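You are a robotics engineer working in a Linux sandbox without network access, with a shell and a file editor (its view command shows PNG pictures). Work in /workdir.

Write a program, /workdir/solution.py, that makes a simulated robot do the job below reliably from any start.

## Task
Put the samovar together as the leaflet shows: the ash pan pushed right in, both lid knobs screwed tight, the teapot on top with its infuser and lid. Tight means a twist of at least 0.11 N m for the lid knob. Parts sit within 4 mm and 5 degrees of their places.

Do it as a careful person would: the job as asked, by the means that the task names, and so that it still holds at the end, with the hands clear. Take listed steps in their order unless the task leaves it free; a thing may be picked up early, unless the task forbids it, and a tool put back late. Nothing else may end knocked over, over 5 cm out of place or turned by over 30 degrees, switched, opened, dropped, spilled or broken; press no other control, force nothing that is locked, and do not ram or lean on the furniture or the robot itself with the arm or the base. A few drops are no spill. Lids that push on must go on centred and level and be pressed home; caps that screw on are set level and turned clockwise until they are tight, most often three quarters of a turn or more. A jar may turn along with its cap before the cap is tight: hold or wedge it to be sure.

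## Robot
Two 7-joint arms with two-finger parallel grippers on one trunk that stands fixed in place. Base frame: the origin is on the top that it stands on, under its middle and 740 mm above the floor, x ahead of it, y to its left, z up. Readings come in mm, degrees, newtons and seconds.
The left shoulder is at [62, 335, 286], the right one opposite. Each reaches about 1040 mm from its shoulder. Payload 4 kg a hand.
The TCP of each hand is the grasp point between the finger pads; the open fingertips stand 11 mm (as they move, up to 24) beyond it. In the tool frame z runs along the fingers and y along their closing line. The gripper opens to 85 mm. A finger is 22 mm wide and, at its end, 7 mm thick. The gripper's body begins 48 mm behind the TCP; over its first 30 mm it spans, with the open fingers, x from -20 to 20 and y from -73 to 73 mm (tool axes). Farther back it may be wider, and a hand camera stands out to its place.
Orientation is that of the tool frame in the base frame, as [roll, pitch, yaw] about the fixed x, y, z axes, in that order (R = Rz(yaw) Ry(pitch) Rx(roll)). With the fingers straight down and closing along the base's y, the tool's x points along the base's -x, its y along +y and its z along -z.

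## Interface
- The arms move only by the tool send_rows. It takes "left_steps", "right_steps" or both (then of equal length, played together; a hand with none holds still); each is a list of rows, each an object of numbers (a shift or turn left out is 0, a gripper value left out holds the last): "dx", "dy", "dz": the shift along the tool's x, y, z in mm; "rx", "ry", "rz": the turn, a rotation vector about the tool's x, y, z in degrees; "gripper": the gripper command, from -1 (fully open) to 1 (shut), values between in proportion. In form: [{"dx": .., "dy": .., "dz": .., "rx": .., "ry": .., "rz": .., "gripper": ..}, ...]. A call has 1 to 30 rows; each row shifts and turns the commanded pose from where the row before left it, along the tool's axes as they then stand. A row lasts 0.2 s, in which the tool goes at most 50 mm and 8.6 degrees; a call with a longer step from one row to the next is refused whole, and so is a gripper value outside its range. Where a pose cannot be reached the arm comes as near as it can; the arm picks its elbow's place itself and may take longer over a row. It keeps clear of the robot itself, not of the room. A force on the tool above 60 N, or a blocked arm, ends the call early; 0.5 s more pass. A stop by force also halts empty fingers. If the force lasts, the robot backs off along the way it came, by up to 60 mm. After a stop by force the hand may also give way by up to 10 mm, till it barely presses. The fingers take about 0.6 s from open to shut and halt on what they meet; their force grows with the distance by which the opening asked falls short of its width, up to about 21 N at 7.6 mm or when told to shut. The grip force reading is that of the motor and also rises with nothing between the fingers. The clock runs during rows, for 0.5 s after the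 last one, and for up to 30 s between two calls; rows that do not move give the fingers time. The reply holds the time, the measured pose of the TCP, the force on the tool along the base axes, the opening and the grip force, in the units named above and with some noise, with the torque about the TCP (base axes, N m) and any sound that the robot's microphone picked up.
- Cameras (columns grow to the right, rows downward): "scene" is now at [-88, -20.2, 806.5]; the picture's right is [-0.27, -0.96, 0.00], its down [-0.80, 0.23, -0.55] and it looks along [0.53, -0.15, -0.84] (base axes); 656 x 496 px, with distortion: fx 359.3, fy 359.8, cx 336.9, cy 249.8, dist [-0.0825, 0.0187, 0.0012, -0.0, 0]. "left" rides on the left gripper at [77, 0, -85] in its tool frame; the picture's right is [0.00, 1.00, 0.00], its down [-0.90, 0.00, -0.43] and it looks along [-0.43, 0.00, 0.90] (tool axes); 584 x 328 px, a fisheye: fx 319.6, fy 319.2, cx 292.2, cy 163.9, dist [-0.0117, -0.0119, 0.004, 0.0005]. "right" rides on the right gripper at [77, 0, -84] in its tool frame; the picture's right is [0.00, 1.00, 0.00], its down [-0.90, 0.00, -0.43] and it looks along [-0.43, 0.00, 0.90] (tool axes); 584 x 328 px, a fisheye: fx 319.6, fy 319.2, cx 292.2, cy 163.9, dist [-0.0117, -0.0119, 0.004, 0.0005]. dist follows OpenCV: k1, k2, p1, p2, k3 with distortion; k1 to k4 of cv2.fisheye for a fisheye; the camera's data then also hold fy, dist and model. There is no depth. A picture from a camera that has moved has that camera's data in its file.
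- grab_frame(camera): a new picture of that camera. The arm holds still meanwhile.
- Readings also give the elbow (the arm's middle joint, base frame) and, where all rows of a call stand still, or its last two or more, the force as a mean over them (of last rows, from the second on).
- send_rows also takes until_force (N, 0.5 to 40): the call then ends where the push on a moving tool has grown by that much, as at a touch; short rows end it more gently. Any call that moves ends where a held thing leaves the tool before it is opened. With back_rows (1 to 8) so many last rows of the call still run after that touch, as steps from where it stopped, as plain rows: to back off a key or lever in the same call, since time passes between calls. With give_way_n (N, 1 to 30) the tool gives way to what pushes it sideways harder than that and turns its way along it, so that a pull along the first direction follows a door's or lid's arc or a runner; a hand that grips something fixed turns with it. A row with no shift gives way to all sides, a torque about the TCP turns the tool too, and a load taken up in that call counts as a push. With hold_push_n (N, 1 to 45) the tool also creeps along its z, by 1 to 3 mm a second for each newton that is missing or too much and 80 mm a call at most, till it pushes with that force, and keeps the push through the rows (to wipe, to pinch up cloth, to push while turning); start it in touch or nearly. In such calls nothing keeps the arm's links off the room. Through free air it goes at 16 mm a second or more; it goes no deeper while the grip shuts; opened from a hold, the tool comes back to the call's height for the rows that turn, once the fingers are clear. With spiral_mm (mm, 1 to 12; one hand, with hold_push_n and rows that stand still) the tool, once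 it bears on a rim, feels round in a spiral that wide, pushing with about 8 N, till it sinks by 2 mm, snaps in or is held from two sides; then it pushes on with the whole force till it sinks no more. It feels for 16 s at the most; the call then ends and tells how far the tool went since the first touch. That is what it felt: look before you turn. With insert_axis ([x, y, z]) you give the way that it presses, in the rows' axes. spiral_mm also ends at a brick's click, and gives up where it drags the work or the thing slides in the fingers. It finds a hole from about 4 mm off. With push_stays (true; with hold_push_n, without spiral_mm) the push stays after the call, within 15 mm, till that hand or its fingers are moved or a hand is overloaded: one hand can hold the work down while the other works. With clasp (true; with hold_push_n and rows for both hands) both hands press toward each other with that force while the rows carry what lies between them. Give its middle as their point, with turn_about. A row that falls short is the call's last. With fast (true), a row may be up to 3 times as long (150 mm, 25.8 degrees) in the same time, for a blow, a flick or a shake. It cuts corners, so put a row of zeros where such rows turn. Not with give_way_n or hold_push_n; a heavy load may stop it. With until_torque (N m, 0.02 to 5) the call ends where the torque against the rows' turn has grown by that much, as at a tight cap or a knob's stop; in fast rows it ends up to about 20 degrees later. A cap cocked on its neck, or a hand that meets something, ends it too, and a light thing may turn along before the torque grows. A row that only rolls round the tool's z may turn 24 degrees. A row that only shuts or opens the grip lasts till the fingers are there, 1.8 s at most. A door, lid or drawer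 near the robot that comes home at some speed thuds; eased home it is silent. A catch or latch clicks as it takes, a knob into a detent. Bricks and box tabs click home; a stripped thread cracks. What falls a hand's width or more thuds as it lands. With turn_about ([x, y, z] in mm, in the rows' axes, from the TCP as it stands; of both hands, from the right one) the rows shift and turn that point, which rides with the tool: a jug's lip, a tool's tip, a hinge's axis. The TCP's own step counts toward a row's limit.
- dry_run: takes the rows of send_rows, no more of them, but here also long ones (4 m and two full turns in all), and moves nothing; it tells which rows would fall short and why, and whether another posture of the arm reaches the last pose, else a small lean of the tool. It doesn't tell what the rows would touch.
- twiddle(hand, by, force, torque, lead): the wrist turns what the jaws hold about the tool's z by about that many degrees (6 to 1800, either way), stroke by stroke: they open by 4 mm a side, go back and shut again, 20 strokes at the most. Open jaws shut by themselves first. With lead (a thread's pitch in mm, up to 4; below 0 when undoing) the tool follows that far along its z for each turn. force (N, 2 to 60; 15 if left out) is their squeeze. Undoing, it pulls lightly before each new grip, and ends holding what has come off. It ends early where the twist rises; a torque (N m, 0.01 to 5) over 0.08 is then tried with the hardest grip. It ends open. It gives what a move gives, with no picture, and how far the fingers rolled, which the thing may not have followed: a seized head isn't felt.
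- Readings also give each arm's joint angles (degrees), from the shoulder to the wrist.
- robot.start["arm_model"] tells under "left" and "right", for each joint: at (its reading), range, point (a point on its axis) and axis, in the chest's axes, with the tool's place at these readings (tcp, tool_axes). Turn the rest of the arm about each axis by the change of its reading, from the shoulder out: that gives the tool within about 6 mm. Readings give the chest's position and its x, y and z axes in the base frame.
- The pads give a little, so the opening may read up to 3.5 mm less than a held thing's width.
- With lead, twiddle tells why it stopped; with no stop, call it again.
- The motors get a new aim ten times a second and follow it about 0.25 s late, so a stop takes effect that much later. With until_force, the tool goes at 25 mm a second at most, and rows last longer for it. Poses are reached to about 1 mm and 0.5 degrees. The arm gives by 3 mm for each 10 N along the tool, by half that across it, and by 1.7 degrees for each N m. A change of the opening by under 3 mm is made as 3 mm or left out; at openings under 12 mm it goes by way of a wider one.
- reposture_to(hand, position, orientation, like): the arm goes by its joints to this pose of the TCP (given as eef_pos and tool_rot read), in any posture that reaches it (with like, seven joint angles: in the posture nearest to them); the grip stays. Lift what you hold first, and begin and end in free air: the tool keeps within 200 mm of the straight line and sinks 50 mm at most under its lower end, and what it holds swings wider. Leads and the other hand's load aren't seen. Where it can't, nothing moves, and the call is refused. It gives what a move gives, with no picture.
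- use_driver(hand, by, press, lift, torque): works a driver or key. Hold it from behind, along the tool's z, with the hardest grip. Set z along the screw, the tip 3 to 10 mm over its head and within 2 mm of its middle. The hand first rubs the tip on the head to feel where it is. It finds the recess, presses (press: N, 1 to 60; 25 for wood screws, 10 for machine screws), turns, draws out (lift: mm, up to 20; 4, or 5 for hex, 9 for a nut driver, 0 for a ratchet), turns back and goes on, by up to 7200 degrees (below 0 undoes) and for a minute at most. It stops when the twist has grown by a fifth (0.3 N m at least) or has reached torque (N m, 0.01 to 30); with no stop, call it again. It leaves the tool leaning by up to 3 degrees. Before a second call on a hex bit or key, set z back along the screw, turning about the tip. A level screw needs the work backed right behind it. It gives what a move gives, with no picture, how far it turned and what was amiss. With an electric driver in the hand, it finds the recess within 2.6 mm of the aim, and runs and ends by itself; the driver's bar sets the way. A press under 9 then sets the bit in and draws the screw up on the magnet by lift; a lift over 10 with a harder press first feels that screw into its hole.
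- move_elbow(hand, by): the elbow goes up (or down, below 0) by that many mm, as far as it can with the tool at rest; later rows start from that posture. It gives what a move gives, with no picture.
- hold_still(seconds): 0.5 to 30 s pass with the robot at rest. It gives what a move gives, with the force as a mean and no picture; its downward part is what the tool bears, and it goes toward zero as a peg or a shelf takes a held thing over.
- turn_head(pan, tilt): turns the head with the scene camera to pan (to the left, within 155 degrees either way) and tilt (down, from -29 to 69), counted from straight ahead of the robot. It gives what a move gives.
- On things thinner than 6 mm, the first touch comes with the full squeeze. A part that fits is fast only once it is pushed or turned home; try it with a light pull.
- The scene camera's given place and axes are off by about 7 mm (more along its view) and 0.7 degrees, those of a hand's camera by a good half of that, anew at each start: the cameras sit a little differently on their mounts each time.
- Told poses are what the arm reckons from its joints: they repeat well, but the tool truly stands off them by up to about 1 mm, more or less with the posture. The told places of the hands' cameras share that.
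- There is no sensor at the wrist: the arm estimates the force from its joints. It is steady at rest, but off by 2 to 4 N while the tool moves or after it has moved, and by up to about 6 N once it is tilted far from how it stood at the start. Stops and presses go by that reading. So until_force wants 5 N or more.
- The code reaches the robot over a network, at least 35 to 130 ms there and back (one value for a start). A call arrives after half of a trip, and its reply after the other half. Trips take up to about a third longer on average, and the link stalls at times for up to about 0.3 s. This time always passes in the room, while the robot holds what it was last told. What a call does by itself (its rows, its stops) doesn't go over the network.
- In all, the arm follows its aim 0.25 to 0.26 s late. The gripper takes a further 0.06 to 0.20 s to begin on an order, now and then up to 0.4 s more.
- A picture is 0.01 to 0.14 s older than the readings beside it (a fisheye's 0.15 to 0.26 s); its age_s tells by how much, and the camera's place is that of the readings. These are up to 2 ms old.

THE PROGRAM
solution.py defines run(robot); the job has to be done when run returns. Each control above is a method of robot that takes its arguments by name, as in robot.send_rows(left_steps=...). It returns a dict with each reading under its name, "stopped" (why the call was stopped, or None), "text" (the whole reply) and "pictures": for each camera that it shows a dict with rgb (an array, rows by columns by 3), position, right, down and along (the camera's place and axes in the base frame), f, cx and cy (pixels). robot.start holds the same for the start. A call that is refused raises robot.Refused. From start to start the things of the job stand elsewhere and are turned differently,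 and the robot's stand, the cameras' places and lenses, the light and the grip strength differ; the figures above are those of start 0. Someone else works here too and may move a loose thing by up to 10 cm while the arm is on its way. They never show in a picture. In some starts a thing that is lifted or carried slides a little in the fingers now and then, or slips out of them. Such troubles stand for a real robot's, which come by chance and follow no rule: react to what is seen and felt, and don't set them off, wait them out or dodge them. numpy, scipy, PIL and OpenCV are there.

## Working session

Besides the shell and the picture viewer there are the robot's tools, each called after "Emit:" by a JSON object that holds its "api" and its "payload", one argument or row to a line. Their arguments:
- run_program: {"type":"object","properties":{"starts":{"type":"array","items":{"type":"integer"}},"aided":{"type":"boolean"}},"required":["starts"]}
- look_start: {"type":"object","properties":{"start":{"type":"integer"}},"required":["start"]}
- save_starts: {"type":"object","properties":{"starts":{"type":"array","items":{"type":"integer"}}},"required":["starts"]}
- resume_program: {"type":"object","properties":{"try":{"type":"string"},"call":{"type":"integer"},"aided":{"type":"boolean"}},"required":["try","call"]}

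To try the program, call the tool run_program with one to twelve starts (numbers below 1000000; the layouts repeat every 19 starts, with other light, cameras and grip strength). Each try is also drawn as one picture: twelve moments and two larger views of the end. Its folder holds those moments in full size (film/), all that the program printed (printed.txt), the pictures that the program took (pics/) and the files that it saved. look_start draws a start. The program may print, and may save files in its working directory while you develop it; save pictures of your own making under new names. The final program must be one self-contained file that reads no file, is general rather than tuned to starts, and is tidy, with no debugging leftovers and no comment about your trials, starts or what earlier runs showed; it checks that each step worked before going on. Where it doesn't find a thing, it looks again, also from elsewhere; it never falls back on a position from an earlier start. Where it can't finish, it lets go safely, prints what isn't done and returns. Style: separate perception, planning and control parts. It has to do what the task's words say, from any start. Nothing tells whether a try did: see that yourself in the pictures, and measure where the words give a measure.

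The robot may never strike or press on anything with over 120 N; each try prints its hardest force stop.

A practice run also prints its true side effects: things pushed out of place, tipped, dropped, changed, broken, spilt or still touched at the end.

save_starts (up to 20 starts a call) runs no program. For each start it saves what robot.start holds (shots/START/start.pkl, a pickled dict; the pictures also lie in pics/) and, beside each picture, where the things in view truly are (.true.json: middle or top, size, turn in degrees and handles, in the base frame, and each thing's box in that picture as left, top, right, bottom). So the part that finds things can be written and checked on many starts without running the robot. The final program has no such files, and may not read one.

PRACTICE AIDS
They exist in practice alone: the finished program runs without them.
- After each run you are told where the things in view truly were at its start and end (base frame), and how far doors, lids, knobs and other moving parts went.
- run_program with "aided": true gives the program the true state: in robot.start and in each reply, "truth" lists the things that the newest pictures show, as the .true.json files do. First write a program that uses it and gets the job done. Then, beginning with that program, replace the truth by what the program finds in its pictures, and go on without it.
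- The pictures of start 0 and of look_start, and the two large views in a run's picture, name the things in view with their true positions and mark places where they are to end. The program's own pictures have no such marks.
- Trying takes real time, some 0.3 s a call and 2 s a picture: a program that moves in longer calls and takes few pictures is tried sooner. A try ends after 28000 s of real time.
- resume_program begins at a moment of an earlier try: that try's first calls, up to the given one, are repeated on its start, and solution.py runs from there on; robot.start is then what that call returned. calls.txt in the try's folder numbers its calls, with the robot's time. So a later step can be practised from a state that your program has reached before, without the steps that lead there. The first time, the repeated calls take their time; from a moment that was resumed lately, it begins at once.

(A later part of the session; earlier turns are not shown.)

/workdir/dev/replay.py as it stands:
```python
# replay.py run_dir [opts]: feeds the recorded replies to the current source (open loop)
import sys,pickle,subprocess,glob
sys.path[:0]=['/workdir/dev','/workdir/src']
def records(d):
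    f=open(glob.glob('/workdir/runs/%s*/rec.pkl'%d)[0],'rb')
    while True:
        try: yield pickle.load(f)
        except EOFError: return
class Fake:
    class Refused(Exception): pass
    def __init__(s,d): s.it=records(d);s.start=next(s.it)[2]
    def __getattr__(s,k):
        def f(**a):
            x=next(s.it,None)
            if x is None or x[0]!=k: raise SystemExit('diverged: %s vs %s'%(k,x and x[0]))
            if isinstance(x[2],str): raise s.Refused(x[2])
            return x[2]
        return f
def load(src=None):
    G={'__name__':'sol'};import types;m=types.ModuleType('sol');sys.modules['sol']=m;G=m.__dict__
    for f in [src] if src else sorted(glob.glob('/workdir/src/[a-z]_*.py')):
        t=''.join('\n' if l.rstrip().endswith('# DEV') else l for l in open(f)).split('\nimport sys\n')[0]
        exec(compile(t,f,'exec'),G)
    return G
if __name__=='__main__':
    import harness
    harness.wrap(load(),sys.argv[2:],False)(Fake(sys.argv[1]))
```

```bash
cd /workdir && cat src/g_plan.py
```

```text
from d_body import *  # DEV

# ======================================================================================
# Planning
# ======================================================================================

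HOVER = 75.0  # how far back from a grip the hand looks at the part
STANDOFF = 25.0  # how far ahead of its seat a part is held for the last look
LIFT = 70.0
EASY = 42.0, 52.0  # the risk up to which a transfer is good enough, and one of the pan
REGRIP = 15.0  # the risk of putting a part down and taking it anew
BULK = hand_balls(85.0)[hand_balls(85.0)[:, 3] > 20]  # the bulk of a hand
JOINT_WEIGHTS = np.array([1.0, 1.0, 0.8, 1.0, 0.7, 0.7, 0.5])


@dataclass
class Stance:
    """A tool pose at which something is done, with the postures on the way there and away again."""
    T: np.ndarray
    path: np.ndarray
    cost: float
    brace: "Stance" = None  # of the other hand, if that has to hold the boiler meanwhile
    on_boiler: np.ndarray = None  # the tool in the boiler's frame, if it holds the boiler

    @property
    def q(self):
        return self.path[0]


@dataclass
class Transfer:
    name: str
    hand: str
    grip: Grip
    pick: Stance
    place: Stance
    seated: bool
    cost: float

    @property
    def risk(self):
        return self.cost - lean_cost(self.grip.lean)


def other(hand):
    return HANDS[1 - HANDS.index(hand)]


def cheapest(stances):
    """The hand that has the better stance."""
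    return min((hand for hand in HANDS if stances[hand]), key=lambda hand: stances[hand].cost)


def way_in(seat, boiler):
    """The offsets from its final pose through which a part comes; without a seat it is put down from above."""
    if seat is None:
        return np.array([LIFT * Z, 0 * Z])
    back = -boiler[:3, :3] @ seat.way
    if back[2] > 0.5:
        return np.array([back * (seat.depth + STANDOFF), 0 * Z])
    return np.array([back * (seat.depth + 10) + 60 * Z, back * (seat.depth + 10), 0 * Z])


def grips_for(kind, seat):
    """The grips that may serve, the best first. A knob is screwed on from straight above."""
    return sorted((grip for grip in GRIPS[kind] if not (seat and kind == "knob" and grip.lean)), key=lambda g: g.cost)


def steps_along(offsets, step=12.0):
    return np.vstack([np.linspace(a, b, int(np.linalg.norm(b - a) / step) + 2) for a, b in zip(offsets, offsets[1:])])


def load_balls(kind, held):
    """Balls that stand for a part whose pose in the tool's frame is held."""
    return np.c_[apply(held, SHAPES[kind].skin), np.zeros(len(SHAPES[kind].skin))]


def laden_balls(name, grip):
    return np.vstack([hand_balls(grip.width), load_balls(kind_of(name), inverse(grip.T))])


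def yaws_for(kind, rest):
    return [0] if REPEATS[kind] == ROUND and rest[1] % 180 == 0 else range(0, 360, 30)


def swept_room(world, tools, balls, offsets=np.zeros((1, 3)), back=(0.0,)):
    """For each tool pose, the least gap while it goes through the offsets and back along its own axis."""
    centres = np.einsum("nij,kj->nki", tools[:, :3, :3], balls[:, :3]) + tools[:, None, :3, 3]
    shifts = offsets[None] - np.array(back)[None, :, None] * tools[:, None, :3, 2]
    return world.room(centres[:, None] + shifts[:, :, None], balls[:, 3], 12.0).min(1)


class Planner:
    """Chooses grips, postures and ways, always for one arm with the other one parked."""

    def __init__(self, arms):
        self.arms, self.parks = arms, {}
        self.random = np.random.default_rng(0)

    def room(self, world, hand, q, balls=np.empty((0, 4)), beside=None):
        """For each posture, the least gap from the links and the tool's balls to the room and the robot."""
        arm = self.arms[hand]
        centres, radii = arm.link_balls(q, np.vstack([balls, BULK]))
        d = world.room(centres[:, 4:-len(BULK)], radii[4:-len(BULK)])
        coarse = np.r_[np.ones(len(arm.LINKS), bool), np.arange(len(balls)) % 6 == 0, np.ones(len(BULK), bool)]
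        centres, radii = centres[:, coarse], radii[coarse]
        beside = np.atleast_2d(self.parks[other(hand)] if beside is None else beside)
        fixed = np.vstack([self.arms[other(hand)].balls(each, 85.0) for each in beside])
        fixed = fixed[fixed[:, 3] > 10]
        apart = cdist(centres.reshape(-1, 3), fixed[:, :3]).reshape(len(centres), len(radii), -1)
        d = np.minimum(d, (apart - radii[:, None] - fixed[:, 3]).min((1, 2)) - 10)
        own = np.linalg.norm(centres[:, 15:, None] - centres[:, None, :8], axis=-1)
        return np.minimum(d, (own - radii[15:, None] - radii[:8]).min((1, 2)))

    def strain(self, hand, q, near):
        """What a posture costs for being near the joints' ends, twisted, or far from the one before."""
        twist = 0.06 * (np.abs(q[:, 2]) + np.abs(q[:, 4])) + 0.4 * np.maximum(0, np.abs(q[:, 2]) - 45)
        shunned = 40 * (cdist(q, self.arms[hand].shunned, "chebyshev") < 20).sum(1)
        return np.maximum(0, 22 - self.arms[hand].slack(q)) + twist + shunned + 0.08 * np.linalg.norm((q - near) * JOINT_WEIGHTS, axis=1)

    def stance(self, world, hand, tools, tracks, costs, near, balls, beside=None):
        """The best of these tool poses. From the posture found, the arm can follow that pose's track."""
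        arm, rough = self.arms[hand], []
        for T, track, cost in zip(tools, tracks, costs):
            q = arm.postures(track[0])
            if len(q) and arm.reaches(np.array(track)).all():
                rough.append((cost + self.strain(hand, q, near).min(), cost, T, track, q))
        best = None
        for bound, cost, T, track, q in sorted(rough, key=first):
            if best and best.cost < bound + 3:
                break
            path, good = [], np.ones(len(q), bool)
            for waypoint in track:
                q, done = arm.refine(q, waypoint, 7)
                good &= done & (arm.slack(q) > 5)
                path.append(q)
            if good.any():
                path = np.array(path)[:, good]
                room = self.room(world, hand, path.reshape(-1, 7), balls, beside).reshape(len(track), -1).min(0)
                total = np.mean([self.strain(hand, q, near) for q in path], 0) + 0.5 * (40 - room) + 1e3 * (room < 6)
                i = total.argmin()
                if total[i] < 1e3 and (best is None or cost + total[i] < best.cost):
                    best = Stance(T, path[:, i], cost + total[i])
        return best

    def grip_stance(self, world, hand, name, poses, grip, near, way=None):
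        """How to take a part at one of these poses or, given its way in, how to bring it there and let go."""
        tools = poses @ grip.T
        keep = (tools[:, 2, 2] < 0.05) & self.arms[hand].reaches(tools)
        without, there = world.changed(**{name: None}), world.changed(**{name: poses[0]})
        carried = steps_along(np.array([LIFT * Z, 0 * Z]) if way is None else way)
        room = np.full(len(tools), np.inf)
        for scene, opening, how in ((without, grip.width, {}), (there, grip.spread, {}),
                                    (there, grip.spread, dict(back=np.linspace(8, HOVER, 6))),
                                    (without, grip.width, dict(offsets=carried))):
            if not keep.any():
                return None
            room[keep] = np.minimum(room[keep], swept_room(scene, tools[keep], hand_balls(opening), **how))
            keep &= room > 1.0
        tools, backs = tools[keep], -HOVER * tools[keep, :3, 2]
        tracks = [[moved(T, offset) for offset in ([back, 0 * Z, LIFT * Z] if way is None else [*way, back])]
                  for T, back in zip(tools, backs)]
        costs = 3 * np.maximum(0, 4 - room[keep]) + 0.6 * np.maximum(0, np.degrees(np.arccos(-0.999 * tools[:, 2, 2])) - 45)
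        return self.stance(without, hand, tools, tracks, costs, near, np.empty((0, 4)))

    def rim_stance(self, world, hand, angles, course, near, beside=None):
        """How to take the boiler by its rim, at one of these angles, and go with it through a course of poses."""
        grips, back = [(turn(Z, angle) @ grip.T, grip.cost) for angle in angles for grip in RIM], shift(z=-HOVER)
        tracks = [[course[0] @ T @ back, *(course @ T), course[-1] @ T @ back] for T, _ in grips]
        stance = self.stance(world.changed(boiler=None), hand, [track[1] for track in tracks], tracks,
                             [cost for _, cost in grips], near, hand_balls(RIM[0].spread), beside)
        if stance:
            stance.on_boiler = inverse(course[0]) @ stance.T
        return stance

    def placing(self, world, hand, name, goal, seat, grip, near):
        """How to bring a part to its goal. The pan goes in so stiffly that the other hand has to hold the boiler."""
        boiler, helper = world.things["boiler"], other(hand)
        stance = self.grip_stance(world, hand, name, alike(kind_of(name), goal), grip, near, way_in(seat, boiler))
        if stance and seat and name == "pan":
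            stance.brace = self.rim_stance(world.changed(pan=None), helper, [0], [boiler], self.parks[helper], stance.path)
            if not stance.brace:
                return None
            stance.cost += stance.brace.cost / 2
        return stance

    def transfer(self, world, name, goal, seat, postures, picks, barred, grips=None):
        """The best way to carry a part to a goal in one grip.

        For each hand and grip, picks keeps how the part is taken, and barred whether the goal is out of reach.
        """
        kind, best = kind_of(name), None
        for grip, hand in itertools.product(grips or grips_for(kind, seat), HANDS):
            if best and best.cost < grip.cost + 12:
                break
            if (hand, grip) in barred:
                continue
            if (hand, grip) not in picks:
                picks[hand, grip] = self.grip_stance(world, hand, name, alike(kind, world.things[name]), grip, postures[hand])
            pick = picks[hand, grip]
            if not pick or (best and best.cost < grip.cost + pick.cost + 6):
                continue
            place = self.placing(world, hand, name, goal, seat, grip, pick.path[-1])
            if not place:
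                barred.add((hand, grip))
                continue
            parked = np.abs(postures[other(hand)] - self.parks[other(hand)]).max() < 10
            cost = grip.cost + pick.cost + place.cost + (0 if parked else 6)
            if best is None or cost < best.cost:
                best = Transfer(name, hand, grip, pick, place, seat is not None, cost)
        return best

    def free_spots(self, world, name, keep_off=()):
        """Clear places on the table to put a part down at, the handiest first."""
        grid = np.mgrid[100:800:25, -600:600:25, 0:1].reshape(3, -1).T.astype(float)
        radius = SHAPES[kind_of(name)].radius
        room = world.changed(**{name: None}).room(grid[:, None, None] + [[[0, 0, 200.0]]], 0.0, 200.0)[:, 0]
        for each, T in world.things.items():
            if each != name:
                room = np.minimum(room, cdist(grid[:, :2], apply(T, SHAPES[kind_of(each)].skin)[:, :2]).min(1))
        if len(keep_off):
            room = np.minimum(room, cdist(grid[:, :2], keep_off[:, :2]).min(1))
        room = np.minimum(room, world.inside_table(grid)) - radius
        reach = cdist(grid[:, :2], [arm.shoulder[:2] for arm in self.arms.values()])
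        cost = (np.maximum(0, 110 - room) + 0.3 * np.abs(reach - 480).min(1) + 0.3 * np.maximum(0, reach - 620).max(1)
                + 0.08 * np.linalg.norm(grid - world.middle(name), axis=1) + 1e3 * ((room < 25) | (reach.min(1) < 220)))
        spots = []
        while cost.min() < 1e3 and len(spots) < 5:
            spots.append(grid[cost.argmin()])
            cost[np.linalg.norm(grid - spots[-1], axis=1) < 120] = np.inf
        return spots

    def seat_is_free(self, world, seat, limit=np.inf):
        """Whether a part can come to its seat in some grip, at no more than that cost."""
        kind, goal, way = kind_of(seat.name), world.goal(seat), way_in(seat, world.things["boiler"])
        loose = world.changed(**dict.fromkeys([seat.name, "boiler", *world.fitted]))
        if swept_room(loose, goal[None], load_balls(kind, np.eye(4)), steps_along(way))[0] < 5:
            return False
        for grip, hand in itertools.product(grips_for(kind, seat), HANDS):
            place = grip.cost + 12 < limit and self.placing(world, hand, seat.name, goal, seat, grip, self.parks[hand])
            if place and grip.cost + place.cost < limit:
                return True
        return False

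    def shunt(self, world, seat, postures, limit):
        """How to slide the bare boiler towards a pose in which the seat is free: the hand, its stance and the course."""
        boiler, others, skin = world.things["boiler"], world.changed(boiler=None), SHAPES["boiler"].skin
        shifts = [0 * X] + [r * rotation(Z, a) @ X for r in (40, 80) for a in range(0, 360, 45)]
        moves = itertools.product(shifts, (0, 25, -25, 50, -50, 75, -75, 100, -100, 130, -130))
        for v, angle in sorted(moves, key=lambda move: np.linalg.norm(move[0]) + 1.2 * abs(move[1]))[1:]:
            course = np.array([moved(boiler @ turn(Z, s * angle), s * v) for s in np.linspace(0, 1, 9)])
            points = np.array([apply(T, skin) for T in course])
            room = others.room(points, 0.0, table=False)
            if (room < min(room[0] - 1, 18)).any() or world.inside_table(course[-1, :3, 3]) < 130:
                continue
            if self.seat_is_free(world.changed(boiler=course[-1]), seat, limit):
                course = course[:min(9, 1 + 400 // max(abs(angle), 1))]
                stances = {hand: self.rim_stance(world, hand, range(0, 360, 45), course[[0, len(course) // 2, -1]], postures[hand])
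                           for hand in HANDS}
                if any(stances.values()):
                    hand = cheapest(stances)
                    return hand, stances[hand], course
        return None

    def put_downs(self, world, name, rest, postures, picks, keep_off=()):
        """Yields ways to put a part down on a free place so that it rests as asked."""
        kind = kind_of(name)
        for spot in self.free_spots(world, name, keep_off):
            goals = [resting(kind, rest, *spot[:2], yaw) for yaw in yaws_for(kind, rest)]
            found = [self.transfer(world, name, goal, None, postures, picks, set()) for goal in goals]
            yield from sorted(filter(None, found), key=lambda t: t.cost)

    def has_routes(self, world, plan, start):
        """Whether the arm can get to a transfer's part, and on with it."""
        name, hand, grip = plan.name, plan.hand, plan.grip
        return (self.route(world, hand, start, plan.pick.q, hand_balls(grip.spread)) is not None and
                self.route(world.changed(**{name: None}), hand, plan.pick.path[-1], plan.place.q, laden_balls(name, grip)) is not None)

    def series(self, world, seat, postures, rests, barred):
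        """The first of the safest series of transfers that ends on the seat, and the risk of that series.

        On its way the part may be put down to rest in the given ways, from the last of them to the first.
        """
        name, picks = seat.name, {}
        best, risk = self.transfer(world, name, world.goal(seat), seat, postures, picks, barred), np.inf
        if best and self.has_routes(world, best, postures[best.hand]):
            risk = best.risk
        for i, rest in enumerate(rests):
            plans = itertools.islice(self.put_downs(world, name, rest, postures, picks), 24)
            while risk > EASY[kind_of(name) == "pan"] + REGRIP * (i + 1) and (plan := next(plans, None)):
                if plan.risk + REGRIP < risk:
                    there = world.changed(**{name: plan.place.T @ inverse(plan.grip.T)})
                    total = max(plan.risk, self.series(there, seat, self.parks, rests[:min(i, 1)], barred)[1]) + REGRIP
                    if total < risk and self.has_routes(world, plan, postures[plan.hand]):
                        best, risk = plan, total
        return best if risk < np.inf else None, risk

    def next_transfer(self, world, seat, postures):
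        """Straight to the seat if that can be done well, else to a place on the table that brings the part closer."""
        if not self.seat_is_free(world, seat):
            return None
        kind, tilt = kind_of(seat.name), angle_between(world.things[seat.name][:3, 2], Z)
        rests = [rest for rest in RESTS[kind] if angle_between(resting(kind, rest)[:3, 2], Z) < tilt + 20]
        return self.series(world, seat, postures, rests, set())[0]

    def make_way(self, world, seat, postures):
        """How to put a loose part aside that hinders this one; None if there is no such part."""
        name, goal = seat.name, world.goal(seat)
        track = np.vstack([goal[:3, 3] + steps_along(way_in(seat, world.things["boiler"]) * 2), world.middle(name)])
        apart = {each: cdist([world.middle(each)], track).min() for each in world.things
                 if kind_of(each) in GRIPS and each not in (name, *world.fitted)}
        near = sorted((each for each in apart if apart[each] < 170), key=apart.get)
        for group in [[each] for each in near] + [near] * (len(near) > 1):
            if self.next_transfer(world.changed(**dict.fromkeys(group)), seat, postures):
                for each, rest in ((each, rest) for each in group for rest in RESTS[kind_of(each)]):
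                    for plan in self.put_downs(world, each, rest, postures, {}, track):
                        return plan
        return None

    def pluck(self, world, seat, postures):
        """How to bring a part that no proper grip gets at to a free place, held anyhow."""
        name, picks = seat.name, {}
        T, middle = world.things[name], world.middle(name)
        foot = [*middle[:2], lowest(kind_of(name), T)]
        for spot in self.free_spots(world, name, middle[None]):
            plan = self.transfer(world, name, moved(T, spot - foot), None, postures, picks, set(), rough_grips(kind_of(name), T))
            if plan and self.has_routes(world, plan, postures[plan.hand]):
                return plan
        return None

    def set_down(self, world, name, hand, grip, start):
        """How to put the part in the hand down on a free place, upright if that is easily done."""
        kind, spots, best = kind_of(name), self.free_spots(world, name), None
        for rest, spot in itertools.product(RESTS[kind], spots):
            goals = [alike(kind, resting(kind, rest, *spot[:2], yaw)) for yaw in yaws_for(kind, rest)]
            found = [self.grip_stance(world, hand, name, poses, grip, start, way_in(None, None)) for poses in goals]
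            stance = min(filter(None, [best, *found]), key=lambda each: each.cost, default=None)
            if stance is not best and self.route(world.changed(**{name: None}), hand, start, stance.q, laden_balls(name, grip)) is not None:
                best = stance
            if best and best.cost < 35:
                break
        return best

    def view(self, world, hand, point, distance, near, closer=0.0):
        """A stance from which the hand's camera sees a point, and from which the hand can come that much closer."""
        aims = [(0, 0)] + list(itertools.product(range(0, 360, 45), (20, 40)))
        tools, costs = [], []
        for yaw, lean in aims:
            T = pose(point, rotation(Z, yaw)) @ turn(Y, 180 + lean) @ shift(z=-distance)
            if world.room(np.linspace(T[:3, 3], point - 55 * T[:3, 2], 16)[None], 0.0)[0] > 5:
                tools += [T @ turn(Z, roll) for roll in range(0, 360, 45)]
                costs += [lean] * 8
        tracks = [[T, T @ shift(z=closer)] for T in tools]
        return self.stance(world, hand, tools, tracks, costs, near, hand_balls(85.0))

    def route(self, world, hand, start, goal, balls, beside=None):
        """Postures to go through from start to goal, or None."""
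        arm, ends = self.arms[hand], np.array([start, goal])
        at_ends = self.room(world, hand, ends, balls, beside)

        def clear(q, margin):
            allowed = (at_ends - 2 + 0.7 * cdist(q, ends, "chebyshev")).min(1)
            return self.room(world, hand, q, balls, beside) >= np.minimum(allowed, margin)

        raised = [arm.refine(q, moved(arm.tool_pose(q), height * Z), 12) for q in ends for height in (60, 130, 220)]
        anchors = np.vstack([ends, *(q[done] for q, done in raised), self.parks.get(hand, start)])
        for margin, count, spread in ((28, 60, 15), (22, 200, 30), (12, 300, 50)):
            a, b = anchors[self.random.integers(len(anchors), size=(2, count))]
            more = np.vstack([anchors[2:], a + (b - a) * self.random.random((count, 1)) + self.random.normal(0, spread, (count, 7))])
            more = more[(arm.slack(more) > 8) & (arm.forward(more)[2][:, 2, 2] < 0)]
            nodes = np.vstack([ends, more[clear(more, margin)] if len(more) else more])
            lengths, checked = cdist(nodes * JOINT_WEIGHTS, nodes * JOINT_WEIGHTS) + 12, set()
            for _ in range(150):
                before = dijkstra(lengths, indices=1, return_predecessors=True)[1]
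                path = [0]
                while path[-1] >= 0 and path[-1] != 1:
                    path.append(before[path[-1]])
                if path[-1] < 0:
                    break
                for i, j in set(zip(path, path[1:])) - checked:
                    if not clear(np.linspace(nodes[i], nodes[j], int(lengths[i, j] / 2)), margin).all():
                        lengths[i, j] = lengths[j, i] = 0
                        break
                    checked.add((i, j))
                else:
                    return nodes[path[1:]]
        return None

    def choose_parks(self, world, postures):
        """For each arm, a posture with the hand high, close to the shoulder and away from the samovar."""
        self.parks = dict(postures)
        for hand, arm in self.arms.items():
            q = np.array([(q1, 14, 0, 66, 0, 100, np.clip(postures[hand][6], -90, 90)) for q1 in range(-120, 121, 10)], float)
            tool = arm.forward(q)[2][:, :3, 3]
            away = np.minimum(np.linalg.norm((tool - world.middle("boiler"))[:, :2], axis=1), 480)
            room = world.room(arm.link_balls(q)[0][:, 4:], 120.0)
            self.parks[hand] = q[np.argmax(away + np.minimum(np.abs(tool[:, 1]), 450) + 0.2 * tool[:, 0] + 10 * room)]
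```

```bash
cd /workdir && cat src/h_control.py; sed -n 1,219p src/e_camera.py
```

```text
from g_plan import *  # DEV
from f_watch import *  # DEV

# ======================================================================================
# Control
# ======================================================================================


class Rig:
    """The robot's controls, with poses as matrices."""

    def __init__(self, robot):
        self.robot, self.reading = robot, robot.start
        chest = pose(self.reading["chest position"], np.array(self.reading["chest axes"]).T)
        self.arms = {hand: Arm(self.reading["arm_model"][hand], chest) for hand in HANDS}
        self.aims = {hand: self.tool(hand) for hand in HANDS}  # the commanded poses, from which rows go on

    def call(self, control, **arguments):
        """Runs a control and returns why it stopped early, if it did."""
        try:
            self.reading = getattr(self.robot, control)(**arguments)
        except self.robot.Refused as refusal:
            raise Trouble(f"{control} was refused: {refusal}") from refusal
        return self.reading["stopped"]

    def move(self, hand, aim, control, arguments):
        stopped = self.call(control, **arguments)
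        distance, angle = gap(aim, self.tool(hand))
        if not stopped and ("out of reach" in self.reading["text"] or control == "reposture_to" and (distance > 6 or angle > 4)):
            stopped = "the arm fell short"
            self.arms[hand].shun(self.posture(hand))
        self.aims[hand] = self.tool(hand) if stopped else aim
        return stopped

    def posture(self, hand):
        return np.array(self.reading[f"{hand}_joint angles"], float)

    def postures(self):
        return {hand: self.posture(hand) for hand in HANDS}

    def tool(self, hand):
        R = Rotation.from_euler("xyz", self.reading[f"{hand}_tool_rot"], degrees=True).as_matrix()
        return pose(self.reading[f"{hand}_eef_pos"], R)

    def opening(self, hand):
        return self.reading[f"{hand}_opening"]

    def force(self, hand):
        return np.array(self.reading[f"{hand}_contact_force"], float)

    def bodies(self):
        return {hand: (arm.balls(self.posture(hand), self.opening(hand)), self.tool(hand), self.opening(hand))
                for hand, arm in self.arms.items()}

    def open_to(self, hand, opening):
        self.call("send_rows", **{f"{hand}_steps": [{"gripper": float(np.clip(1 - opening / 42.5, -1, 1))}]})

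    def line(self, hand, target, step=25.0, **options):
        """Moves the tool straight to a pose, by about that many mm a row."""
        start = self.aims[hand]
        distance, angle = gap(start, target)
        count = int(np.clip(np.ceil(max(distance / step, angle / 5)), 1, 30))
        poses = [between(start, target, i / count) for i in range(count + 1)]
        moves = [inverse(a) @ b for a, b in zip(poses, poses[1:])]
        rows = [dict(zip(("dx", "dy", "dz", "rx", "ry", "rz"), map(float, [*m[:3, 3], *rotvec(m[:3, :3])]))) for m in moves]
        return self.move(hand, target, "send_rows", {f"{hand}_steps": rows, **options})

    def feel(self, hand, target, step=5.0, force=8.0, near=0.0):
        """Moves towards a pose till the tool bears on something. Unless that is near the pose, it tries once more."""
        last = None
        for _ in range(4):
            stopped, here = self.line(hand, target, step, until_force=force), self.tool(hand)
            if not stopped or gap(here, target)[0] < near or (last is not None and gap(last, here)[0] < 1.5):
                break
            last = here
        return stopped

    def roll_to(self, hand, angle):
        """Turns the last joint alone to that angle."""
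        return self.swing_to(hand, np.append(self.posture(hand)[:6], angle))

    def swing_to(self, hand, q):
        """Goes to a posture by the joints."""
        T = self.arms[hand].tool_pose(q)
        angles = Rotation.from_matrix(T[:3, :3]).as_euler("xyz", degrees=True)
        return self.move(hand, T, "reposture_to", dict(hand=hand, position=T[:3, 3].tolist(), orientation=angles.tolist(), like=q.tolist()))

    def twiddle(self, hand, **options):
        stopped = self.call("twiddle", hand=hand, **options)
        self.aims[hand] = self.tool(hand)
        return stopped

    def frame(self, camera):
        return self.robot.grab_frame(camera=camera)["pictures"][camera]
from d_body import *  # DEV

# ======================================================================================
# Perception
# ======================================================================================


FAR = 1e5


class Picture:
    """One picture with its camera. Pixels are (column, row)."""

    def __init__(self, camera, data, mount=np.eye(4)):
        axes = Rotation.from_matrix(np.column_stack([data["right"], data["down"], data["along"]])).as_matrix()
        self.camera, self.told = camera, pose(data["position"], axes)
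        self.T = self.told @ mount
        self.focal, self.middle = np.array([data["f"], data.get("fy", data["f"])]), np.array([data["cx"], data["cy"]])
        self.fisheye, self.dist = data.get("model") == "fisheye", np.array(data.get("dist", np.zeros(5)), float)
        self.rgb = np.asarray(data["rgb"], np.float32) / 255
        self.range = np.zeros(self.rgb.shape[:2], np.float32)  # how far each pixel sees before the robot is in the way
        self.range[3:-3, 3:-3] = FAR
        self.white = self.tints = self.light = None
        self.tool = self.opening = None  # of the hand that carries the camera

    @property
    def eye(self):
        return self.T[:3, 3]

    @property
    def open(self):
        return self.range == FAR

    def distort(self, xy):
        k, r2 = self.dist, np.sum(xy ** 2, -1, keepdims=True)
        if self.fisheye:
            return xy * (1 + r2 * (k[0] + r2 * (k[1] + r2 * (k[2] + r2 * k[3]))))
        r2, cross = np.minimum(r2, 2.5), 2 * xy[..., :1] * xy[..., 1:]
        return xy * (1 + r2 * (k[0] + r2 * (k[1] + r2 * k[4]))) + k[2:4] * cross + k[3:1:-1] * (r2 + 2 * xy ** 2)

    def project(self, points):
        p = (points - self.eye) @ self.T[:3, :3]
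        if self.fisheye:
            xy = unit(p[..., :2]) * np.minimum(np.arctan2(np.hypot(p[..., :1], p[..., 1:2]), p[..., 2:]), 1.6)
        else:
            xy = np.clip(p[..., :2] / np.maximum(p[..., 2:], 1.0), -5, 5)
        return self.distort(xy) * self.focal + self.middle

    def rays(self, pixels):
        xy = seen = (pixels - self.middle) / self.focal
        for _ in range(8):
            xy = xy + seen - self.distort(xy)
        r = np.linalg.norm(xy, axis=-1, keepdims=True)
        p = np.concatenate([unit(xy) * np.sin(r), np.cos(r)] if self.fisheye else [xy, np.ones_like(r)], -1)
        return unit(p) @ self.T[:3, :3].T

    def on_level(self, pixels, z=0.0):
        rays = self.rays(pixels)
        return self.eye + rays * (z - self.eye[2]) / np.minimum(rays[..., 2:], -0.02)

    def pixel_size(self, point):
        return np.linalg.norm(point - self.eye) / self.focal[0]

    def silhouette(self, lumps, grow=0):
        """A mask of what these convex sets of points cover."""
        mask = np.zeros(self.range.shape, np.uint8)
        for points in lumps:
            points = points[(points - self.eye) @ self.T[:3, 2] > 5]
            if len(points):
                cv2.fillConvexPoly(mask, cv2.convexHull(self.project(points).round().astype(np.int32)), 1)
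        return cv2.dilate(mask, np.ones((2 * grow + 1,) * 2, np.uint8)) > 0

    def outline_of(self, shape, T, grow=0):
        return self.silhouette((apply(T, points) for points in shape.lumps()), grow)

    def hide_balls(self, balls):
        a = np.linspace(0, 2 * np.pi, 12, endpoint=False)[:, None]
        circle = np.cos(a) * X + np.sin(a) * Y
        for ball in balls:
            way = ball[:3] - self.eye
            covered = self.silhouette([apply(frame(ball[:3], way, self.T[:3, 0]), (ball[3] + 8) * circle)])
            self.range[covered] = np.minimum(self.range[covered], np.linalg.norm(way) - ball[3])

    def hide_fingers(self):
        self.range[self.outline_of(fingers_shape(self.opening), self.tool, 3)] = 0

    def shows_at(self, pixels, depth):
        return sample(self.range, pixels, cv2.INTER_NEAREST) > depth

    def shows(self, points):
        return self.shows_at(self.project(points), np.linalg.norm(points - self.eye, axis=-1))

    def unmasked(self):
        twin = copy.copy(self)
        twin.range = np.full_like(self.range, FAR)
        return twin

    def balance(self, world, white=None):
        """Takes the table's colour as white, or the one given if little of the table shows."""
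        pixels = np.mgrid[0:self.rgb.shape[1]:5, 0:self.rgb.shape[0]:5].reshape(2, -1).T.astype(float)
        points, smooth = self.on_level(pixels), cv2.GaussianBlur(self.rgb, (0, 0), 0.7)
        bare = (world.inside_table(points) > 20) & self.shows(points)
        bare[bare] = cast_all(world.things, self.eye, self.rays(pixels[bare]))[1] == TABLE
        if bare.sum() > 150 or white is None:
            white = table_white(sample(smooth, pixels[bare] if bare.sum() > 150 else pixels))
        self.white, self.tints = white, tints(smooth, white).astype(np.float32)
        self.light = cv2.GaussianBlur((self.rgb * 0.75 / white.mean()).astype(np.float32) ** 2.2, (0, 0), 0.6)


def in_sight(things):
    return [(name, T) for name, T in things.items() if name not in ("head", "wall")]


def cast_all(things, eye, rays):
    """Distance, material, normal and owner of the first surface that each ray meets."""
    depth, material = eye[2] / np.maximum(-rays[:, 2], 1e-3), np.full(len(rays), TABLE)
    normal, owner = np.tile(Z, (len(rays), 1)), np.full(len(rays), "", object)
    for name, T in in_sight(things):
        d, m, n = SHAPES[kind_of(name)].cast(apply(inverse(T), eye), rays @ T[:3, :3])
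        first = d < depth
        depth[first], material[first], normal[first], owner[first] = d[first], m[first], n[first] @ T[:3, :3].T, name
    return depth, material, normal, owner


def sample(image, pixels, how=cv2.INTER_LINEAR):
    """The image's values at pixels of any array shape; zero outside."""
    flat = pixels.reshape(-1, 2).astype(np.float32)
    padded = np.vstack([flat, np.zeros((1000 - len(flat) % 1000, 2), np.float32)]).reshape(-1, 1000, 2)
    return cv2.remap(image, padded, None, how).reshape(-1, *image.shape[2:])[:len(flat)].reshape(pixels.shape[:-1] + image.shape[2:])


def tints(rgb, white):
    """Redness, yellowness and brightness as logarithms, all zero for the table."""
    log = np.log(rgb / white + 0.03)
    return np.stack([log[..., 0] - log[..., 1], log[..., 1] - log[..., 2], np.log(np.mean(rgb / white, -1) + 0.03)], -1)


# Each material's tints lie along a line: its end in the shade, its end in the light, and the spread about it.
TINTS = np.array([
    [(0.01, 0.02, -0.45), (0.00, 0.00, 0.10), (0.025, 0.03, 0.22)],
    [(0.64, 0.56, -0.90), (0.17, 0.18, 0.00), (0.07, 0.08, 0.40)],
    [(0.32, 1.15, -1.50), (0.08, 0.27, 0.00), (0.07, 0.15, 0.42)],
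    [(0.25, 0.37, -0.95), (0.17, 0.24, 0.00), (0.04, 0.05, 0.22)],
    [(-0.9, -0.1, -0.90), (-0.2, -0.04, -0.3), (0.10, 0.07, 0.32)],
    [(0.12, 0.12, -2.60), (0.03, 0.01, -1.10), (0.08, 0.08, 0.25)],
    [(0.30, 0.18, -2.00), (0.18, 0.09, -0.75), (0.06, 0.08, 0.25)],
    [(0.06, 0.07, -1.75), (0.01, 0.02, -0.70), (0.045, 0.05, 0.22)],
    [(0.02, 0.02, -0.75), (0.00, 0.00, 0.25), (0.045, 0.05, 0.30)],
    [(0.03, 0.04, -0.60), (0.00, 0.00, 0.20), (0.06, 0.06, 0.28)],
    [(0.17, 0.12, -3.20), (0.08, 0.08, -1.80), (0.14, 0.15, 0.32)],
    [(0.00, 0.00, -2.00), (0.00, 0.00, 0.00), (9.00, 9.00, 9.00)],
], np.float32)

# How plainly an edge between two materials shows.
CONTRAST = np.clip(0.3 + cdist(*[TINTS[:, :2].mean(1) * (1.5, 1.5, 0.7)] * 2), 0, 1)


def misfit(tint, material):
    shade, light, spread = np.moveaxis(TINTS[material], -2, 0)
    off, line = (tint - shade) / spread, (light - shade) / spread
    along, length = np.einsum("...i,...i", off, line), np.sum(line ** 2, -1)
    nearest = np.clip(along / length, 0, 1)
    return np.einsum("...i,...i", off, off) - nearest * (2 * along - nearest * length)


def suits(tint, material):
    """From 0 to 1, how well tints suit a material."""
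    return 1 / (1 + (misfit(tint, material) / 10) ** 2)


def likelihood(tint, material):
    shade, light, spread = TINTS[material]
    volume = 2 * np.pi * np.prod(spread) * (2.5 + np.linalg.norm((light - shade) / spread))
    return np.maximum(-misfit(tint, material) / 2 - np.log(volume), -5)


def table_white(rgb):
    """The table's colour among these samples: the commonest of the pale, bright ones."""
    t = tints(rgb, np.ones(3))
    rgb = rgb[np.abs(t[:, :2]).max(1) < max(0.25, np.percentile(np.abs(t[:, :2]).max(1), 5))]
    white = np.median(rgb[rgb.mean(1) >= np.percentile(rgb.mean(1), 50)], 0)
    t = tints(rgb, white)
    return np.median(rgb[(np.abs(t[:, :2]).max(1) < 0.08) & (np.abs(t[:, 2]) < 0.3)], 0)


def find_table(pictures):
    """The rectangle that holds most of what looks like the table: its pose, with x lengthwise, and half sizes."""
    cell, reach = 8.0, 1400
    grid = np.mgrid[-reach:reach:cell, -reach:reach:cell, 0:1].transpose(1, 2, 3, 0)[:, :, 0]
    ahead = (np.abs(grid[..., 0] - 250) < 250) & (np.abs(grid[..., 1]) < 300)
    votes, counts = np.zeros((2, *grid.shape[:2]), np.float32)
    for picture in pictures:
        seen, rgb = picture.shows(grid), sample(cv2.blur(picture.rgb, (3, 3)), picture.project(grid))
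        if (seen & ahead).sum() > 300:
            t = tints(rgb, table_white(rgb[seen & ahead]))
            votes += seen * np.where((np.abs(t[..., :2]).max(-1) < 0.07) & (t[..., 2] > -0.5), 1, -1)
            counts += seen
    patches = ndimage.label(ndimage.binary_opening(votes > 0))[0]
    votes[(votes > 0) & ~np.isin(patches, patches[ahead & (patches > 0)])] = 0
    votes, best = votes / np.maximum(counts, 1) - 0.02, (-np.inf,)
    for yaw in np.arange(-45, 45, 1.0):
        turned = sample(votes, (grid @ rotation(Z, yaw).T)[..., 1::-1] / cell + reach / cell)
        total, low, high = cv2.integral(turned), np.full(2, len(votes) // 2 - 15), np.full(2, len(votes) // 2 + 15)
        for axis in (0, 1) * 3:
            sums = np.take(total, high[1 - axis], 1 - axis) - np.take(total, low[1 - axis], 1 - axis)
            high[axis] = np.argmax(sums - np.minimum.accumulate(sums))
            low[axis] = np.argmin(sums[:high[axis] + 1])
        best = max(best, (sums[high[1]] - sums[low[1]], yaw, *low, *high))
    low, high = (np.reshape(best[2:], (2, 2)) - 0.5) * cell - reach
    T, half = turn(Z, best[1]) @ shift(*(low + high) / 2), (high - low) / 2
    return (T, half) if half[0] > half[1] else (T @ turn(Z, 90), half[::-1])


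def wall_behind(table, leaflet):
    """The wall runs along the table's long edge at the leaflet's back."""
    T, half = table
    if T[:3, 1] @ leaflet[:3, 1] < 0:
        T = T @ turn(Z, 180)
    return T @ shift(y=min(half[1], TABLE_DEPTH - half[1]) + 10)
```

```bash
cd /workdir && cat src/d_body.py; cat dev/drops.py dev/rp.py
```

```text
from c_parts import *  # DEV


def spin_matrices(axis, angles):
    K = np.cross(np.eye(3), axis)
    a = np.radians(angles)[:, None, None]
    return np.eye(3) + np.sin(a) * K + (1 - np.cos(a)) * (K @ K)


def hand_balls(opening):
    """Balls (x, y, z, radius) that cover the gripper and its camera, in the tool's frame."""
    y, tip, knuckle = opening / 2, finger_tip(opening), 60 + opening / 12
    half = [(x, y + dy, tip - 0.5, 0.5) for x in (-10.5, 0, 10.5) for dy in (0.5, 6.5)]
    half += [(x, y + dy, tip - dz, 3.5) for x in (-7.5, 0, 7.5) for dy in (3.5, 9.5) for dz in (9, 17, 25, 33)]
    half += [(x, y + 11, tip - 42, 9) for x in (-7, 7)] + [(x, y + 21, tip - 52, 12) for x in (-8, 8)]
    half += [(x, knuckle - 13, tip - 86, 16) for x in (-7, 7)] + [(0, (y + knuckle) / 2 + 4, tip - 69, 17)]
    half += [(0, 18, -70, 24), (0, 44, -92, 24), (45, 25, -165, 36)]
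    middle = [(0, 0, -100, 42), (0, 0, -125, 42), (0, 0, -150, 46), (78, 0, -99, 28), (50, 0, -122, 28)]
    return np.vstack([half, np.multiply(half, (1, -1, 1, 1)), middle])


class Arm:
    """Kinematics of one arm; joint angles come as arrays of shape (n, 7)."""

    # Balls that cover the links: between which joints, how far along, and the radius.
    LINKS = np.array([(0, 1, -0.6, 55), (0, 1, 0, 52), (0, 1, 0.5, 52), (1, 3, 0, 62), (1, 3, 0.15, 56), (1, 3, 0.3, 54),
                      (1, 3, 0.45, 54), (1, 3, 0.6, 54), (1, 3, 0.75, 56), (1, 3, 0.88, 60), (3, 5, 0, 66),
                      (3, 5, 0.2, 56), (3, 5, 0.4, 50), (3, 5, 0.6, 48), (3, 5, 0.8, 52), (5, 6, 0, 56),
                      (5, 6, 0.35, 52), (5, 6, 0.7, 46), (5, 6, 1, 46), (5, 6, 1.3, 44)])

    def __init__(self, model, chest):
        points, axes = np.array(model["point"], float), unit(model["axis"])
        tool = pose(model["tcp"], Rotation.from_matrix(np.array(model["tool_axes"]).T).as_matrix())
        for i, angle in enumerate(model["at"]):
            back = pose(points[i]) @ turn(axes[i], -angle) @ pose(-points[i])
            points[i + 1:], axes[i + 1:] = apply(back, points[i + 1:]), axes[i + 1:] @ back[:3, :3].T
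            tool = back @ tool
        self.points, self.axes, self.tool = apply(chest, points), axes @ chest[:3, :3].T, chest @ tool
        self.signs = np.sign(self.axes[:, 1] + self.axes[:, 2])
        self.clockwise = np.sign(self.axes[6] @ self.tool[:3, 2])  # the sense of the last joint
        self.low, self.high = np.array(model["range"], float).T
        self.low[5] = 5.0
        self.shoulder = self.points[1]
        self.upper, self.fore = self.points[3, 2] - self.points[1, 2], self.points[5, 2] - self.points[3, 2]
        self.hand = self.tool[2, 3] - self.points[5, 2]
        self.shunned = np.empty((0, 7))  # postures that the arm failed to get to, or got stuck in

    def shun(self, q):
        self.shunned = np.vstack([self.shunned, q])

    def forward(self, q):
        """Joint points, joint axes and the tool's pose."""
        q = np.atleast_2d(q)
        R, p = np.tile(np.eye(3), (len(q), 1, 1)), np.tile(self.points[0], (len(q), 1))
        points, axes = np.empty((len(q), 7, 3)), np.empty((len(q), 7, 3))
        links = np.diff(np.vstack([self.points, self.tool[:3, 3]]), axis=0)
        for i in range(7):
            points[:, i], axes[:, i] = p, R @ self.axes[i]
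            R = R @ spin_matrices(self.axes[i], q[:, i])
            p = p + R @ links[i]
        T = np.tile(np.eye(4), (len(q), 1, 1))
        T[:, :3, :3], T[:, :3, 3] = R @ self.tool[:3, :3], p
        return points, axes, T

    def tool_pose(self, q):
        return self.forward(q)[2][0]

    def link_balls(self, q, carried=np.empty((0, 4))):
        """The middles and radii of the links' balls, and after them of those that ride with the tool."""
        points, _, T = self.forward(q)
        a, b, s = self.LINKS[:, 0].astype(int), self.LINKS[:, 1].astype(int), self.LINKS[:, 2:3]
        tool = np.einsum("nij,kj->nki", T[:, :3, :3], carried[:, :3]) + T[:, None, :3, 3]
        return np.concatenate([points[:, a] * (1 - s) + points[:, b] * s, tool], 1), np.r_[self.LINKS[:, 3], carried[:, 3]]

    def balls(self, q, opening):
        """All balls of the arm in one posture."""
        centres, radii = self.link_balls(q, hand_balls(opening))
        return np.c_[centres[0], radii]

    def slack(self, q):
        """How far the joints are from their ends."""
        return np.minimum(q - self.low, self.high - q).min(axis=-1)

    def reaches(self, T):
        span = np.linalg.norm(T[..., :3, 3] - self.hand * T[..., :3, 2] - self.shoulder, axis=-1)
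        return (span > 260) & (span < self.upper + self.fore - 8)

    def refine(self, q, T, rounds=5):
        """The postures nearest to q that put the tool at T, and which of them do."""
        q = np.array(q, float, ndmin=2)
        for i in range(rounds + 1):
            points, axes, now = self.forward(q)
            D = T[..., :3, :3] @ now[:, :3, :3].transpose(0, 2, 1)
            twist = 0.5 * np.stack([D[:, 2, 1] - D[:, 1, 2], D[:, 0, 2] - D[:, 2, 0], D[:, 1, 0] - D[:, 0, 1]], 1)
            error = np.hstack([T[..., :3, 3] - now[:, :3, 3], 300 * twist])
            done = np.linalg.norm(error, axis=1) < 0.3
            if i == rounds or done.all():
                return q, done
            J = np.concatenate([np.cross(axes, now[:, None, :3, 3] - points), 300 * axes], axis=2)
            step = J @ np.linalg.solve(J.transpose(0, 2, 1) @ J + 20 * np.eye(6), error[..., None])
            q += np.clip(np.degrees(step[..., 0]), -15, 15)

    def postures(self, T):
        """Rough postures that put the tool at T with the elbow in a row of places."""
        if not self.reaches(T):
            return np.empty((0, 7))
        reach = T[:3, 3] - self.hand * T[:3, 2] - self.shoulder
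        span = np.linalg.norm(reach)
        along = reach / span
        up = unit(Z - along * along[2] + 1e-6 * X)
        foot = (span ** 2 + self.upper ** 2 - self.fore ** 2) / (2 * span)
        a = np.radians(np.arange(-90, 91, 10))[:, None]
        elbow = foot * along + np.sqrt(self.upper ** 2 - foot ** 2) * (np.cos(a) * up + np.sin(a) * np.cross(along, up))
        side, elbow = np.repeat([1, -1], len(elbow)), np.tile(elbow, (2, 1))
        q1 = np.degrees(np.arctan2(side * elbow[:, 1], side * elbow[:, 0]))
        q2 = side * np.degrees(np.arccos(np.clip(elbow[:, 2] / self.upper, -1, 1)))
        R = spin_matrices(Z, q1) @ spin_matrices(Y, q2)
        fore = np.einsum("nji,nj->ni", R, unit(reach - elbow))
        q3, q4 = np.degrees(np.arctan2(fore[:, 1], fore[:, 0])), np.degrees(np.arccos(fore[:, 2]))
        R = R @ spin_matrices(Z, q3) @ spin_matrices(Y, q4)
        W = R.transpose(0, 2, 1) @ T[:3, :3] @ self.tool[:3, :3].T
        q5, q7 = np.degrees(np.arctan2(W[:, 1, 2], W[:, 0, 2])), np.degrees(np.arctan2(W[:, 2, 1], -W[:, 2, 0]))
        q = np.column_stack([q1, q2, q3, q4, q5, np.degrees(np.arccos(np.clip(W[:, 2, 2], -1, 1))), q7]) * self.signs
        return q[self.slack(q) > 3]


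@dataclass
class World:
    """What is known to stand where."""
    things: dict = field(default_factory=lambda: {"mast": np.eye(4), "head": np.eye(4)})
    table: tuple = None  # its pose and its half sizes
    fitted: set = field(default_factory=set)  # the parts that are at their seats

    def changed(self, **poses):
        """A copy with some things elsewhere, or without those given as None."""
        things = {name: T for name, T in {**self.things, **poses}.items() if T is not None}
        return World(things, self.table, self.fitted)

    def middle(self, name):
        return apply(self.things[name], SHAPES[kind_of(name)].centre)

    def samovar(self, boiler=None):
        """The poses of the boiler and of all that is fitted to it, if need be for another pose of the boiler."""
        change = np.eye(4) if boiler is None else boiler @ inverse(self.things["boiler"])
        return {name: change @ self.things[name] for name in ("boiler", *sorted(self.fitted))}

    def goal(self, seat):
        """Where a part is to sit: as near to its place on the boiler as the part that carries it lets it be."""
        boiler = self.things["boiler"]
        carrier = nearest_alike(seat.on, self.things[seat.on], boiler @ PLACES[seat.on])
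        off = (apply(carrier @ inverse(PLACES[seat.on]), seat.place) - apply(boiler, seat.place)) * (1, 1, 0)
        return moved(boiler @ pose(seat.place), unit(off) * max(0.0, np.linalg.norm(off) - seat.play))

    def offset(self, seat):
        """How a part lies in the frame of its goal."""
        goal = self.goal(seat)
        return inverse(goal) @ nearest_alike(kind_of(seat.name), self.things[seat.name], goal)

    def is_fast(self, seat):
        """Whether a part sticks in its slot or on its thread, so that it can't be lifted."""
        if kind_of(seat.name) not in ("pan", "knob") or seat.on not in self.samovar():
            return False
        offset = self.offset(seat)
        aside, out = np.linalg.norm(np.cross(offset[:3, 3], seat.way)), -offset[:3, 3] @ seat.way
        return aside < 6 and out < seat.depth - 5 and gap(offset, np.eye(4))[1] < 15

    def turn_lid_with(self, seat):
        """Turns the lid and its knobs to where this knob was seen."""
        lid = self.things["lid"]
        was, seen = (heading(T[:3, 3] - lid[:3, 3]) for T in (self.goal(seat), self.things[seat.name]))
        self.things["lid"] = lid @ turn(Z, seen - was)
        self.things.update({each.name: self.goal(each) for each in SEATS if each.thread and each.name in self.fitted and each != seat})

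    def top(self):
        """The top of the samovar."""
        height = max(apply(T, SHAPES[kind_of(name)].skin)[:, 2].max() for name, T in self.samovar().items())
        return apply(self.things["boiler"], height * Z)

    def inside_table(self, points):
        T, half = self.table
        return (half - np.abs(apply(inverse(T), points)[..., :2])).min(-1)

    def floor(self, points):
        """The height of what a loose part would rest on at these points."""
        if "block" not in self.things:
            return np.zeros(points.shape[:-1])
        return BLOCK[2] * (np.abs(apply(inverse(self.things["block"]), points)[..., :2]) < BLOCK[:2]).all(-1)

    def floors_about(self, point, span):
        return np.unique(self.floor(point + span * np.mgrid[-1:2, -1:2, 0:1].reshape(3, -1).T))

    def has_place(self, name, T):
        """Whether a thing at that pose would rest on the table or the block, clear of the others."""
        shape, others = SHAPES[kind_of(name)], self.changed(**{name: None})
        points = apply(T, np.vstack([shape.skin, shape.centre]))
        borne = np.abs(others.floors_about(points[-1], 5) - points[:, 2].min()).min() < 5
        room = others.room(points[:, None], 0.0)
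        return borne and self.inside_table(points[-1]) > -10 and room.min() > -6 and np.median(room) > 2

    def room(self, centres, radii, enough=40.0, table=True):
        """The least gap between each set of balls and the table or the things on it."""
        points, radii = centres.reshape(-1, 3), np.broadcast_to(radii, centres.shape[:-1]).ravel()
        d = np.minimum(points[:, 2] - radii + (0 if table else enough), enough)
        for name, T in self.things.items():
            shape = SHAPES[kind_of(name)]
            near = np.flatnonzero(np.sum((points - self.middle(name)) ** 2, 1) < (shape.radius + radii + enough) ** 2)
            if len(near):
                d[near] = np.minimum(d[near], shape.distance((points[near] - T[:3, 3]) @ T[:3, :3]) - radii[near])
        return d.reshape(centres.shape[:-1]).min(-1)
# practice only: lets go of each part once at a random place on its way
_travel=Job.travel;DROPPED=set();RND=[]
def _tr(j,q,hand=None):
    if not RND: RND.append(np.random.default_rng(int(abs(j.rig.robot.start['pictures']['scene']['f'])*1000)))
    r=RND[0]
    if j.load and hand in (None,j.hand) and j.load.name not in DROPPED and (r.random()<(0.25 if j.load.name in('pan','handle','knob 1','knob 2') else 0.75) or DROPPED.add(j.load.name)):
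        rig,h=j.rig,j.hand;world,balls=j.surroundings(h);path=j.planner.route(world,h,rig.posture(h),q,balls,rig.posture(other(h)))
        if path is not None:
            DROPPED.add(j.load.name);Q=np.vstack([rig.posture(h),path]);L=np.abs(np.diff(Q,axis=0)).max(1);s=r.random()*L.sum()
            for a,b,l in zip(Q,Q[1:],L):
                b=a+(b-a)*min(1,s/l)
                for wp in np.linspace(a,b,int(np.abs(b-a).max()/70)+2)[1:]: require(rig.swing_to(h,wp))
                s-=l
                if s<=0: break
            rig.open_to(h,rig.opening(h)+6);rig.open_to(h,0)
            raise Trouble('FORCED %s %s'%(j.load.name,rig.tool(h)[:3,3].round()))
    _travel(j,q,hand)
Job.travel=_tr
PATIENCE=11
# helpers to rebuild pictures of a recorded run: R=Run('019'); w=R.watcher(n); p=R.pic(n,w)
import sys;sys.path[:0]=['/workdir/dev','/workdir/src']
from vt import *
from i_job import *
from replay import records
import glob,re
from harness import NAMES as TN
class Run:
    def __init__(s,d):
        s.d=glob.glob('/workdir/runs/%s*'%d)[0];s.L=list(records(d));s.rig=Rig(type('R',(),{'start':s.L[0][2]}))
    def state(s,n):
        k=max(k for k in (int(re.findall(r'state(\d+)',f)[0]) for f in glob.glob(s.d+'/state*.pkl')) if k<=n)
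        return pickle.load(open(s.d+'/state%d.pkl'%k,'rb'))
    def watcher(s,n):
        d=s.state(n)[0];w=Watcher();w.__dict__.update(d,world=World(**d['world']));return w
    def at(s,n):
        s.rig.reading=[r for k,a,r in s.L[:n+1] if not isinstance(r,str) and 'left_eef_pos' in r][-1];return s.rig
    def pic(s,n,w):
        k,a,r=s.L[n];return w.picture(a['camera'],r['pictures'][a['camera']],s.at(n).bodies())
    def truth(s,n,name): return [t for t in s.L[n][2]['truth'] if TN.get(t['name'])==name]
    def frames(s,cam=None): return [i for i,(k,a,r) in enumerate(s.L) if k=='grab_frame' and cam in(None,a['camera'])]
    def cases(s,kind=None):
        f=open(s.d+'/cases.pkl','rb')
        while True:
            try: k,ns,a,d=pickle.load(f)
            except EOFError: return
            if kind in(None,k): yield k,ns,a,d
    def case(s,c):
        k,ns,a,d=copy.deepcopy(c);w=Watcher();w.__dict__.update({x:y for x,y in d.items() if y is not None},world=World(**d['world']))
        return w,[s.pic(n,w) for n in ns],a
def vec(T): return np.r_[T[:3,3],rotvec(T[:3,:3])]
def raw(R,n,sc=1): k,a,r=R.L[n];return cv2.resize(r['pictures'][a['camera']]['rgb'][...,::-1].copy(),None,fx=sc,fy=sc)
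```

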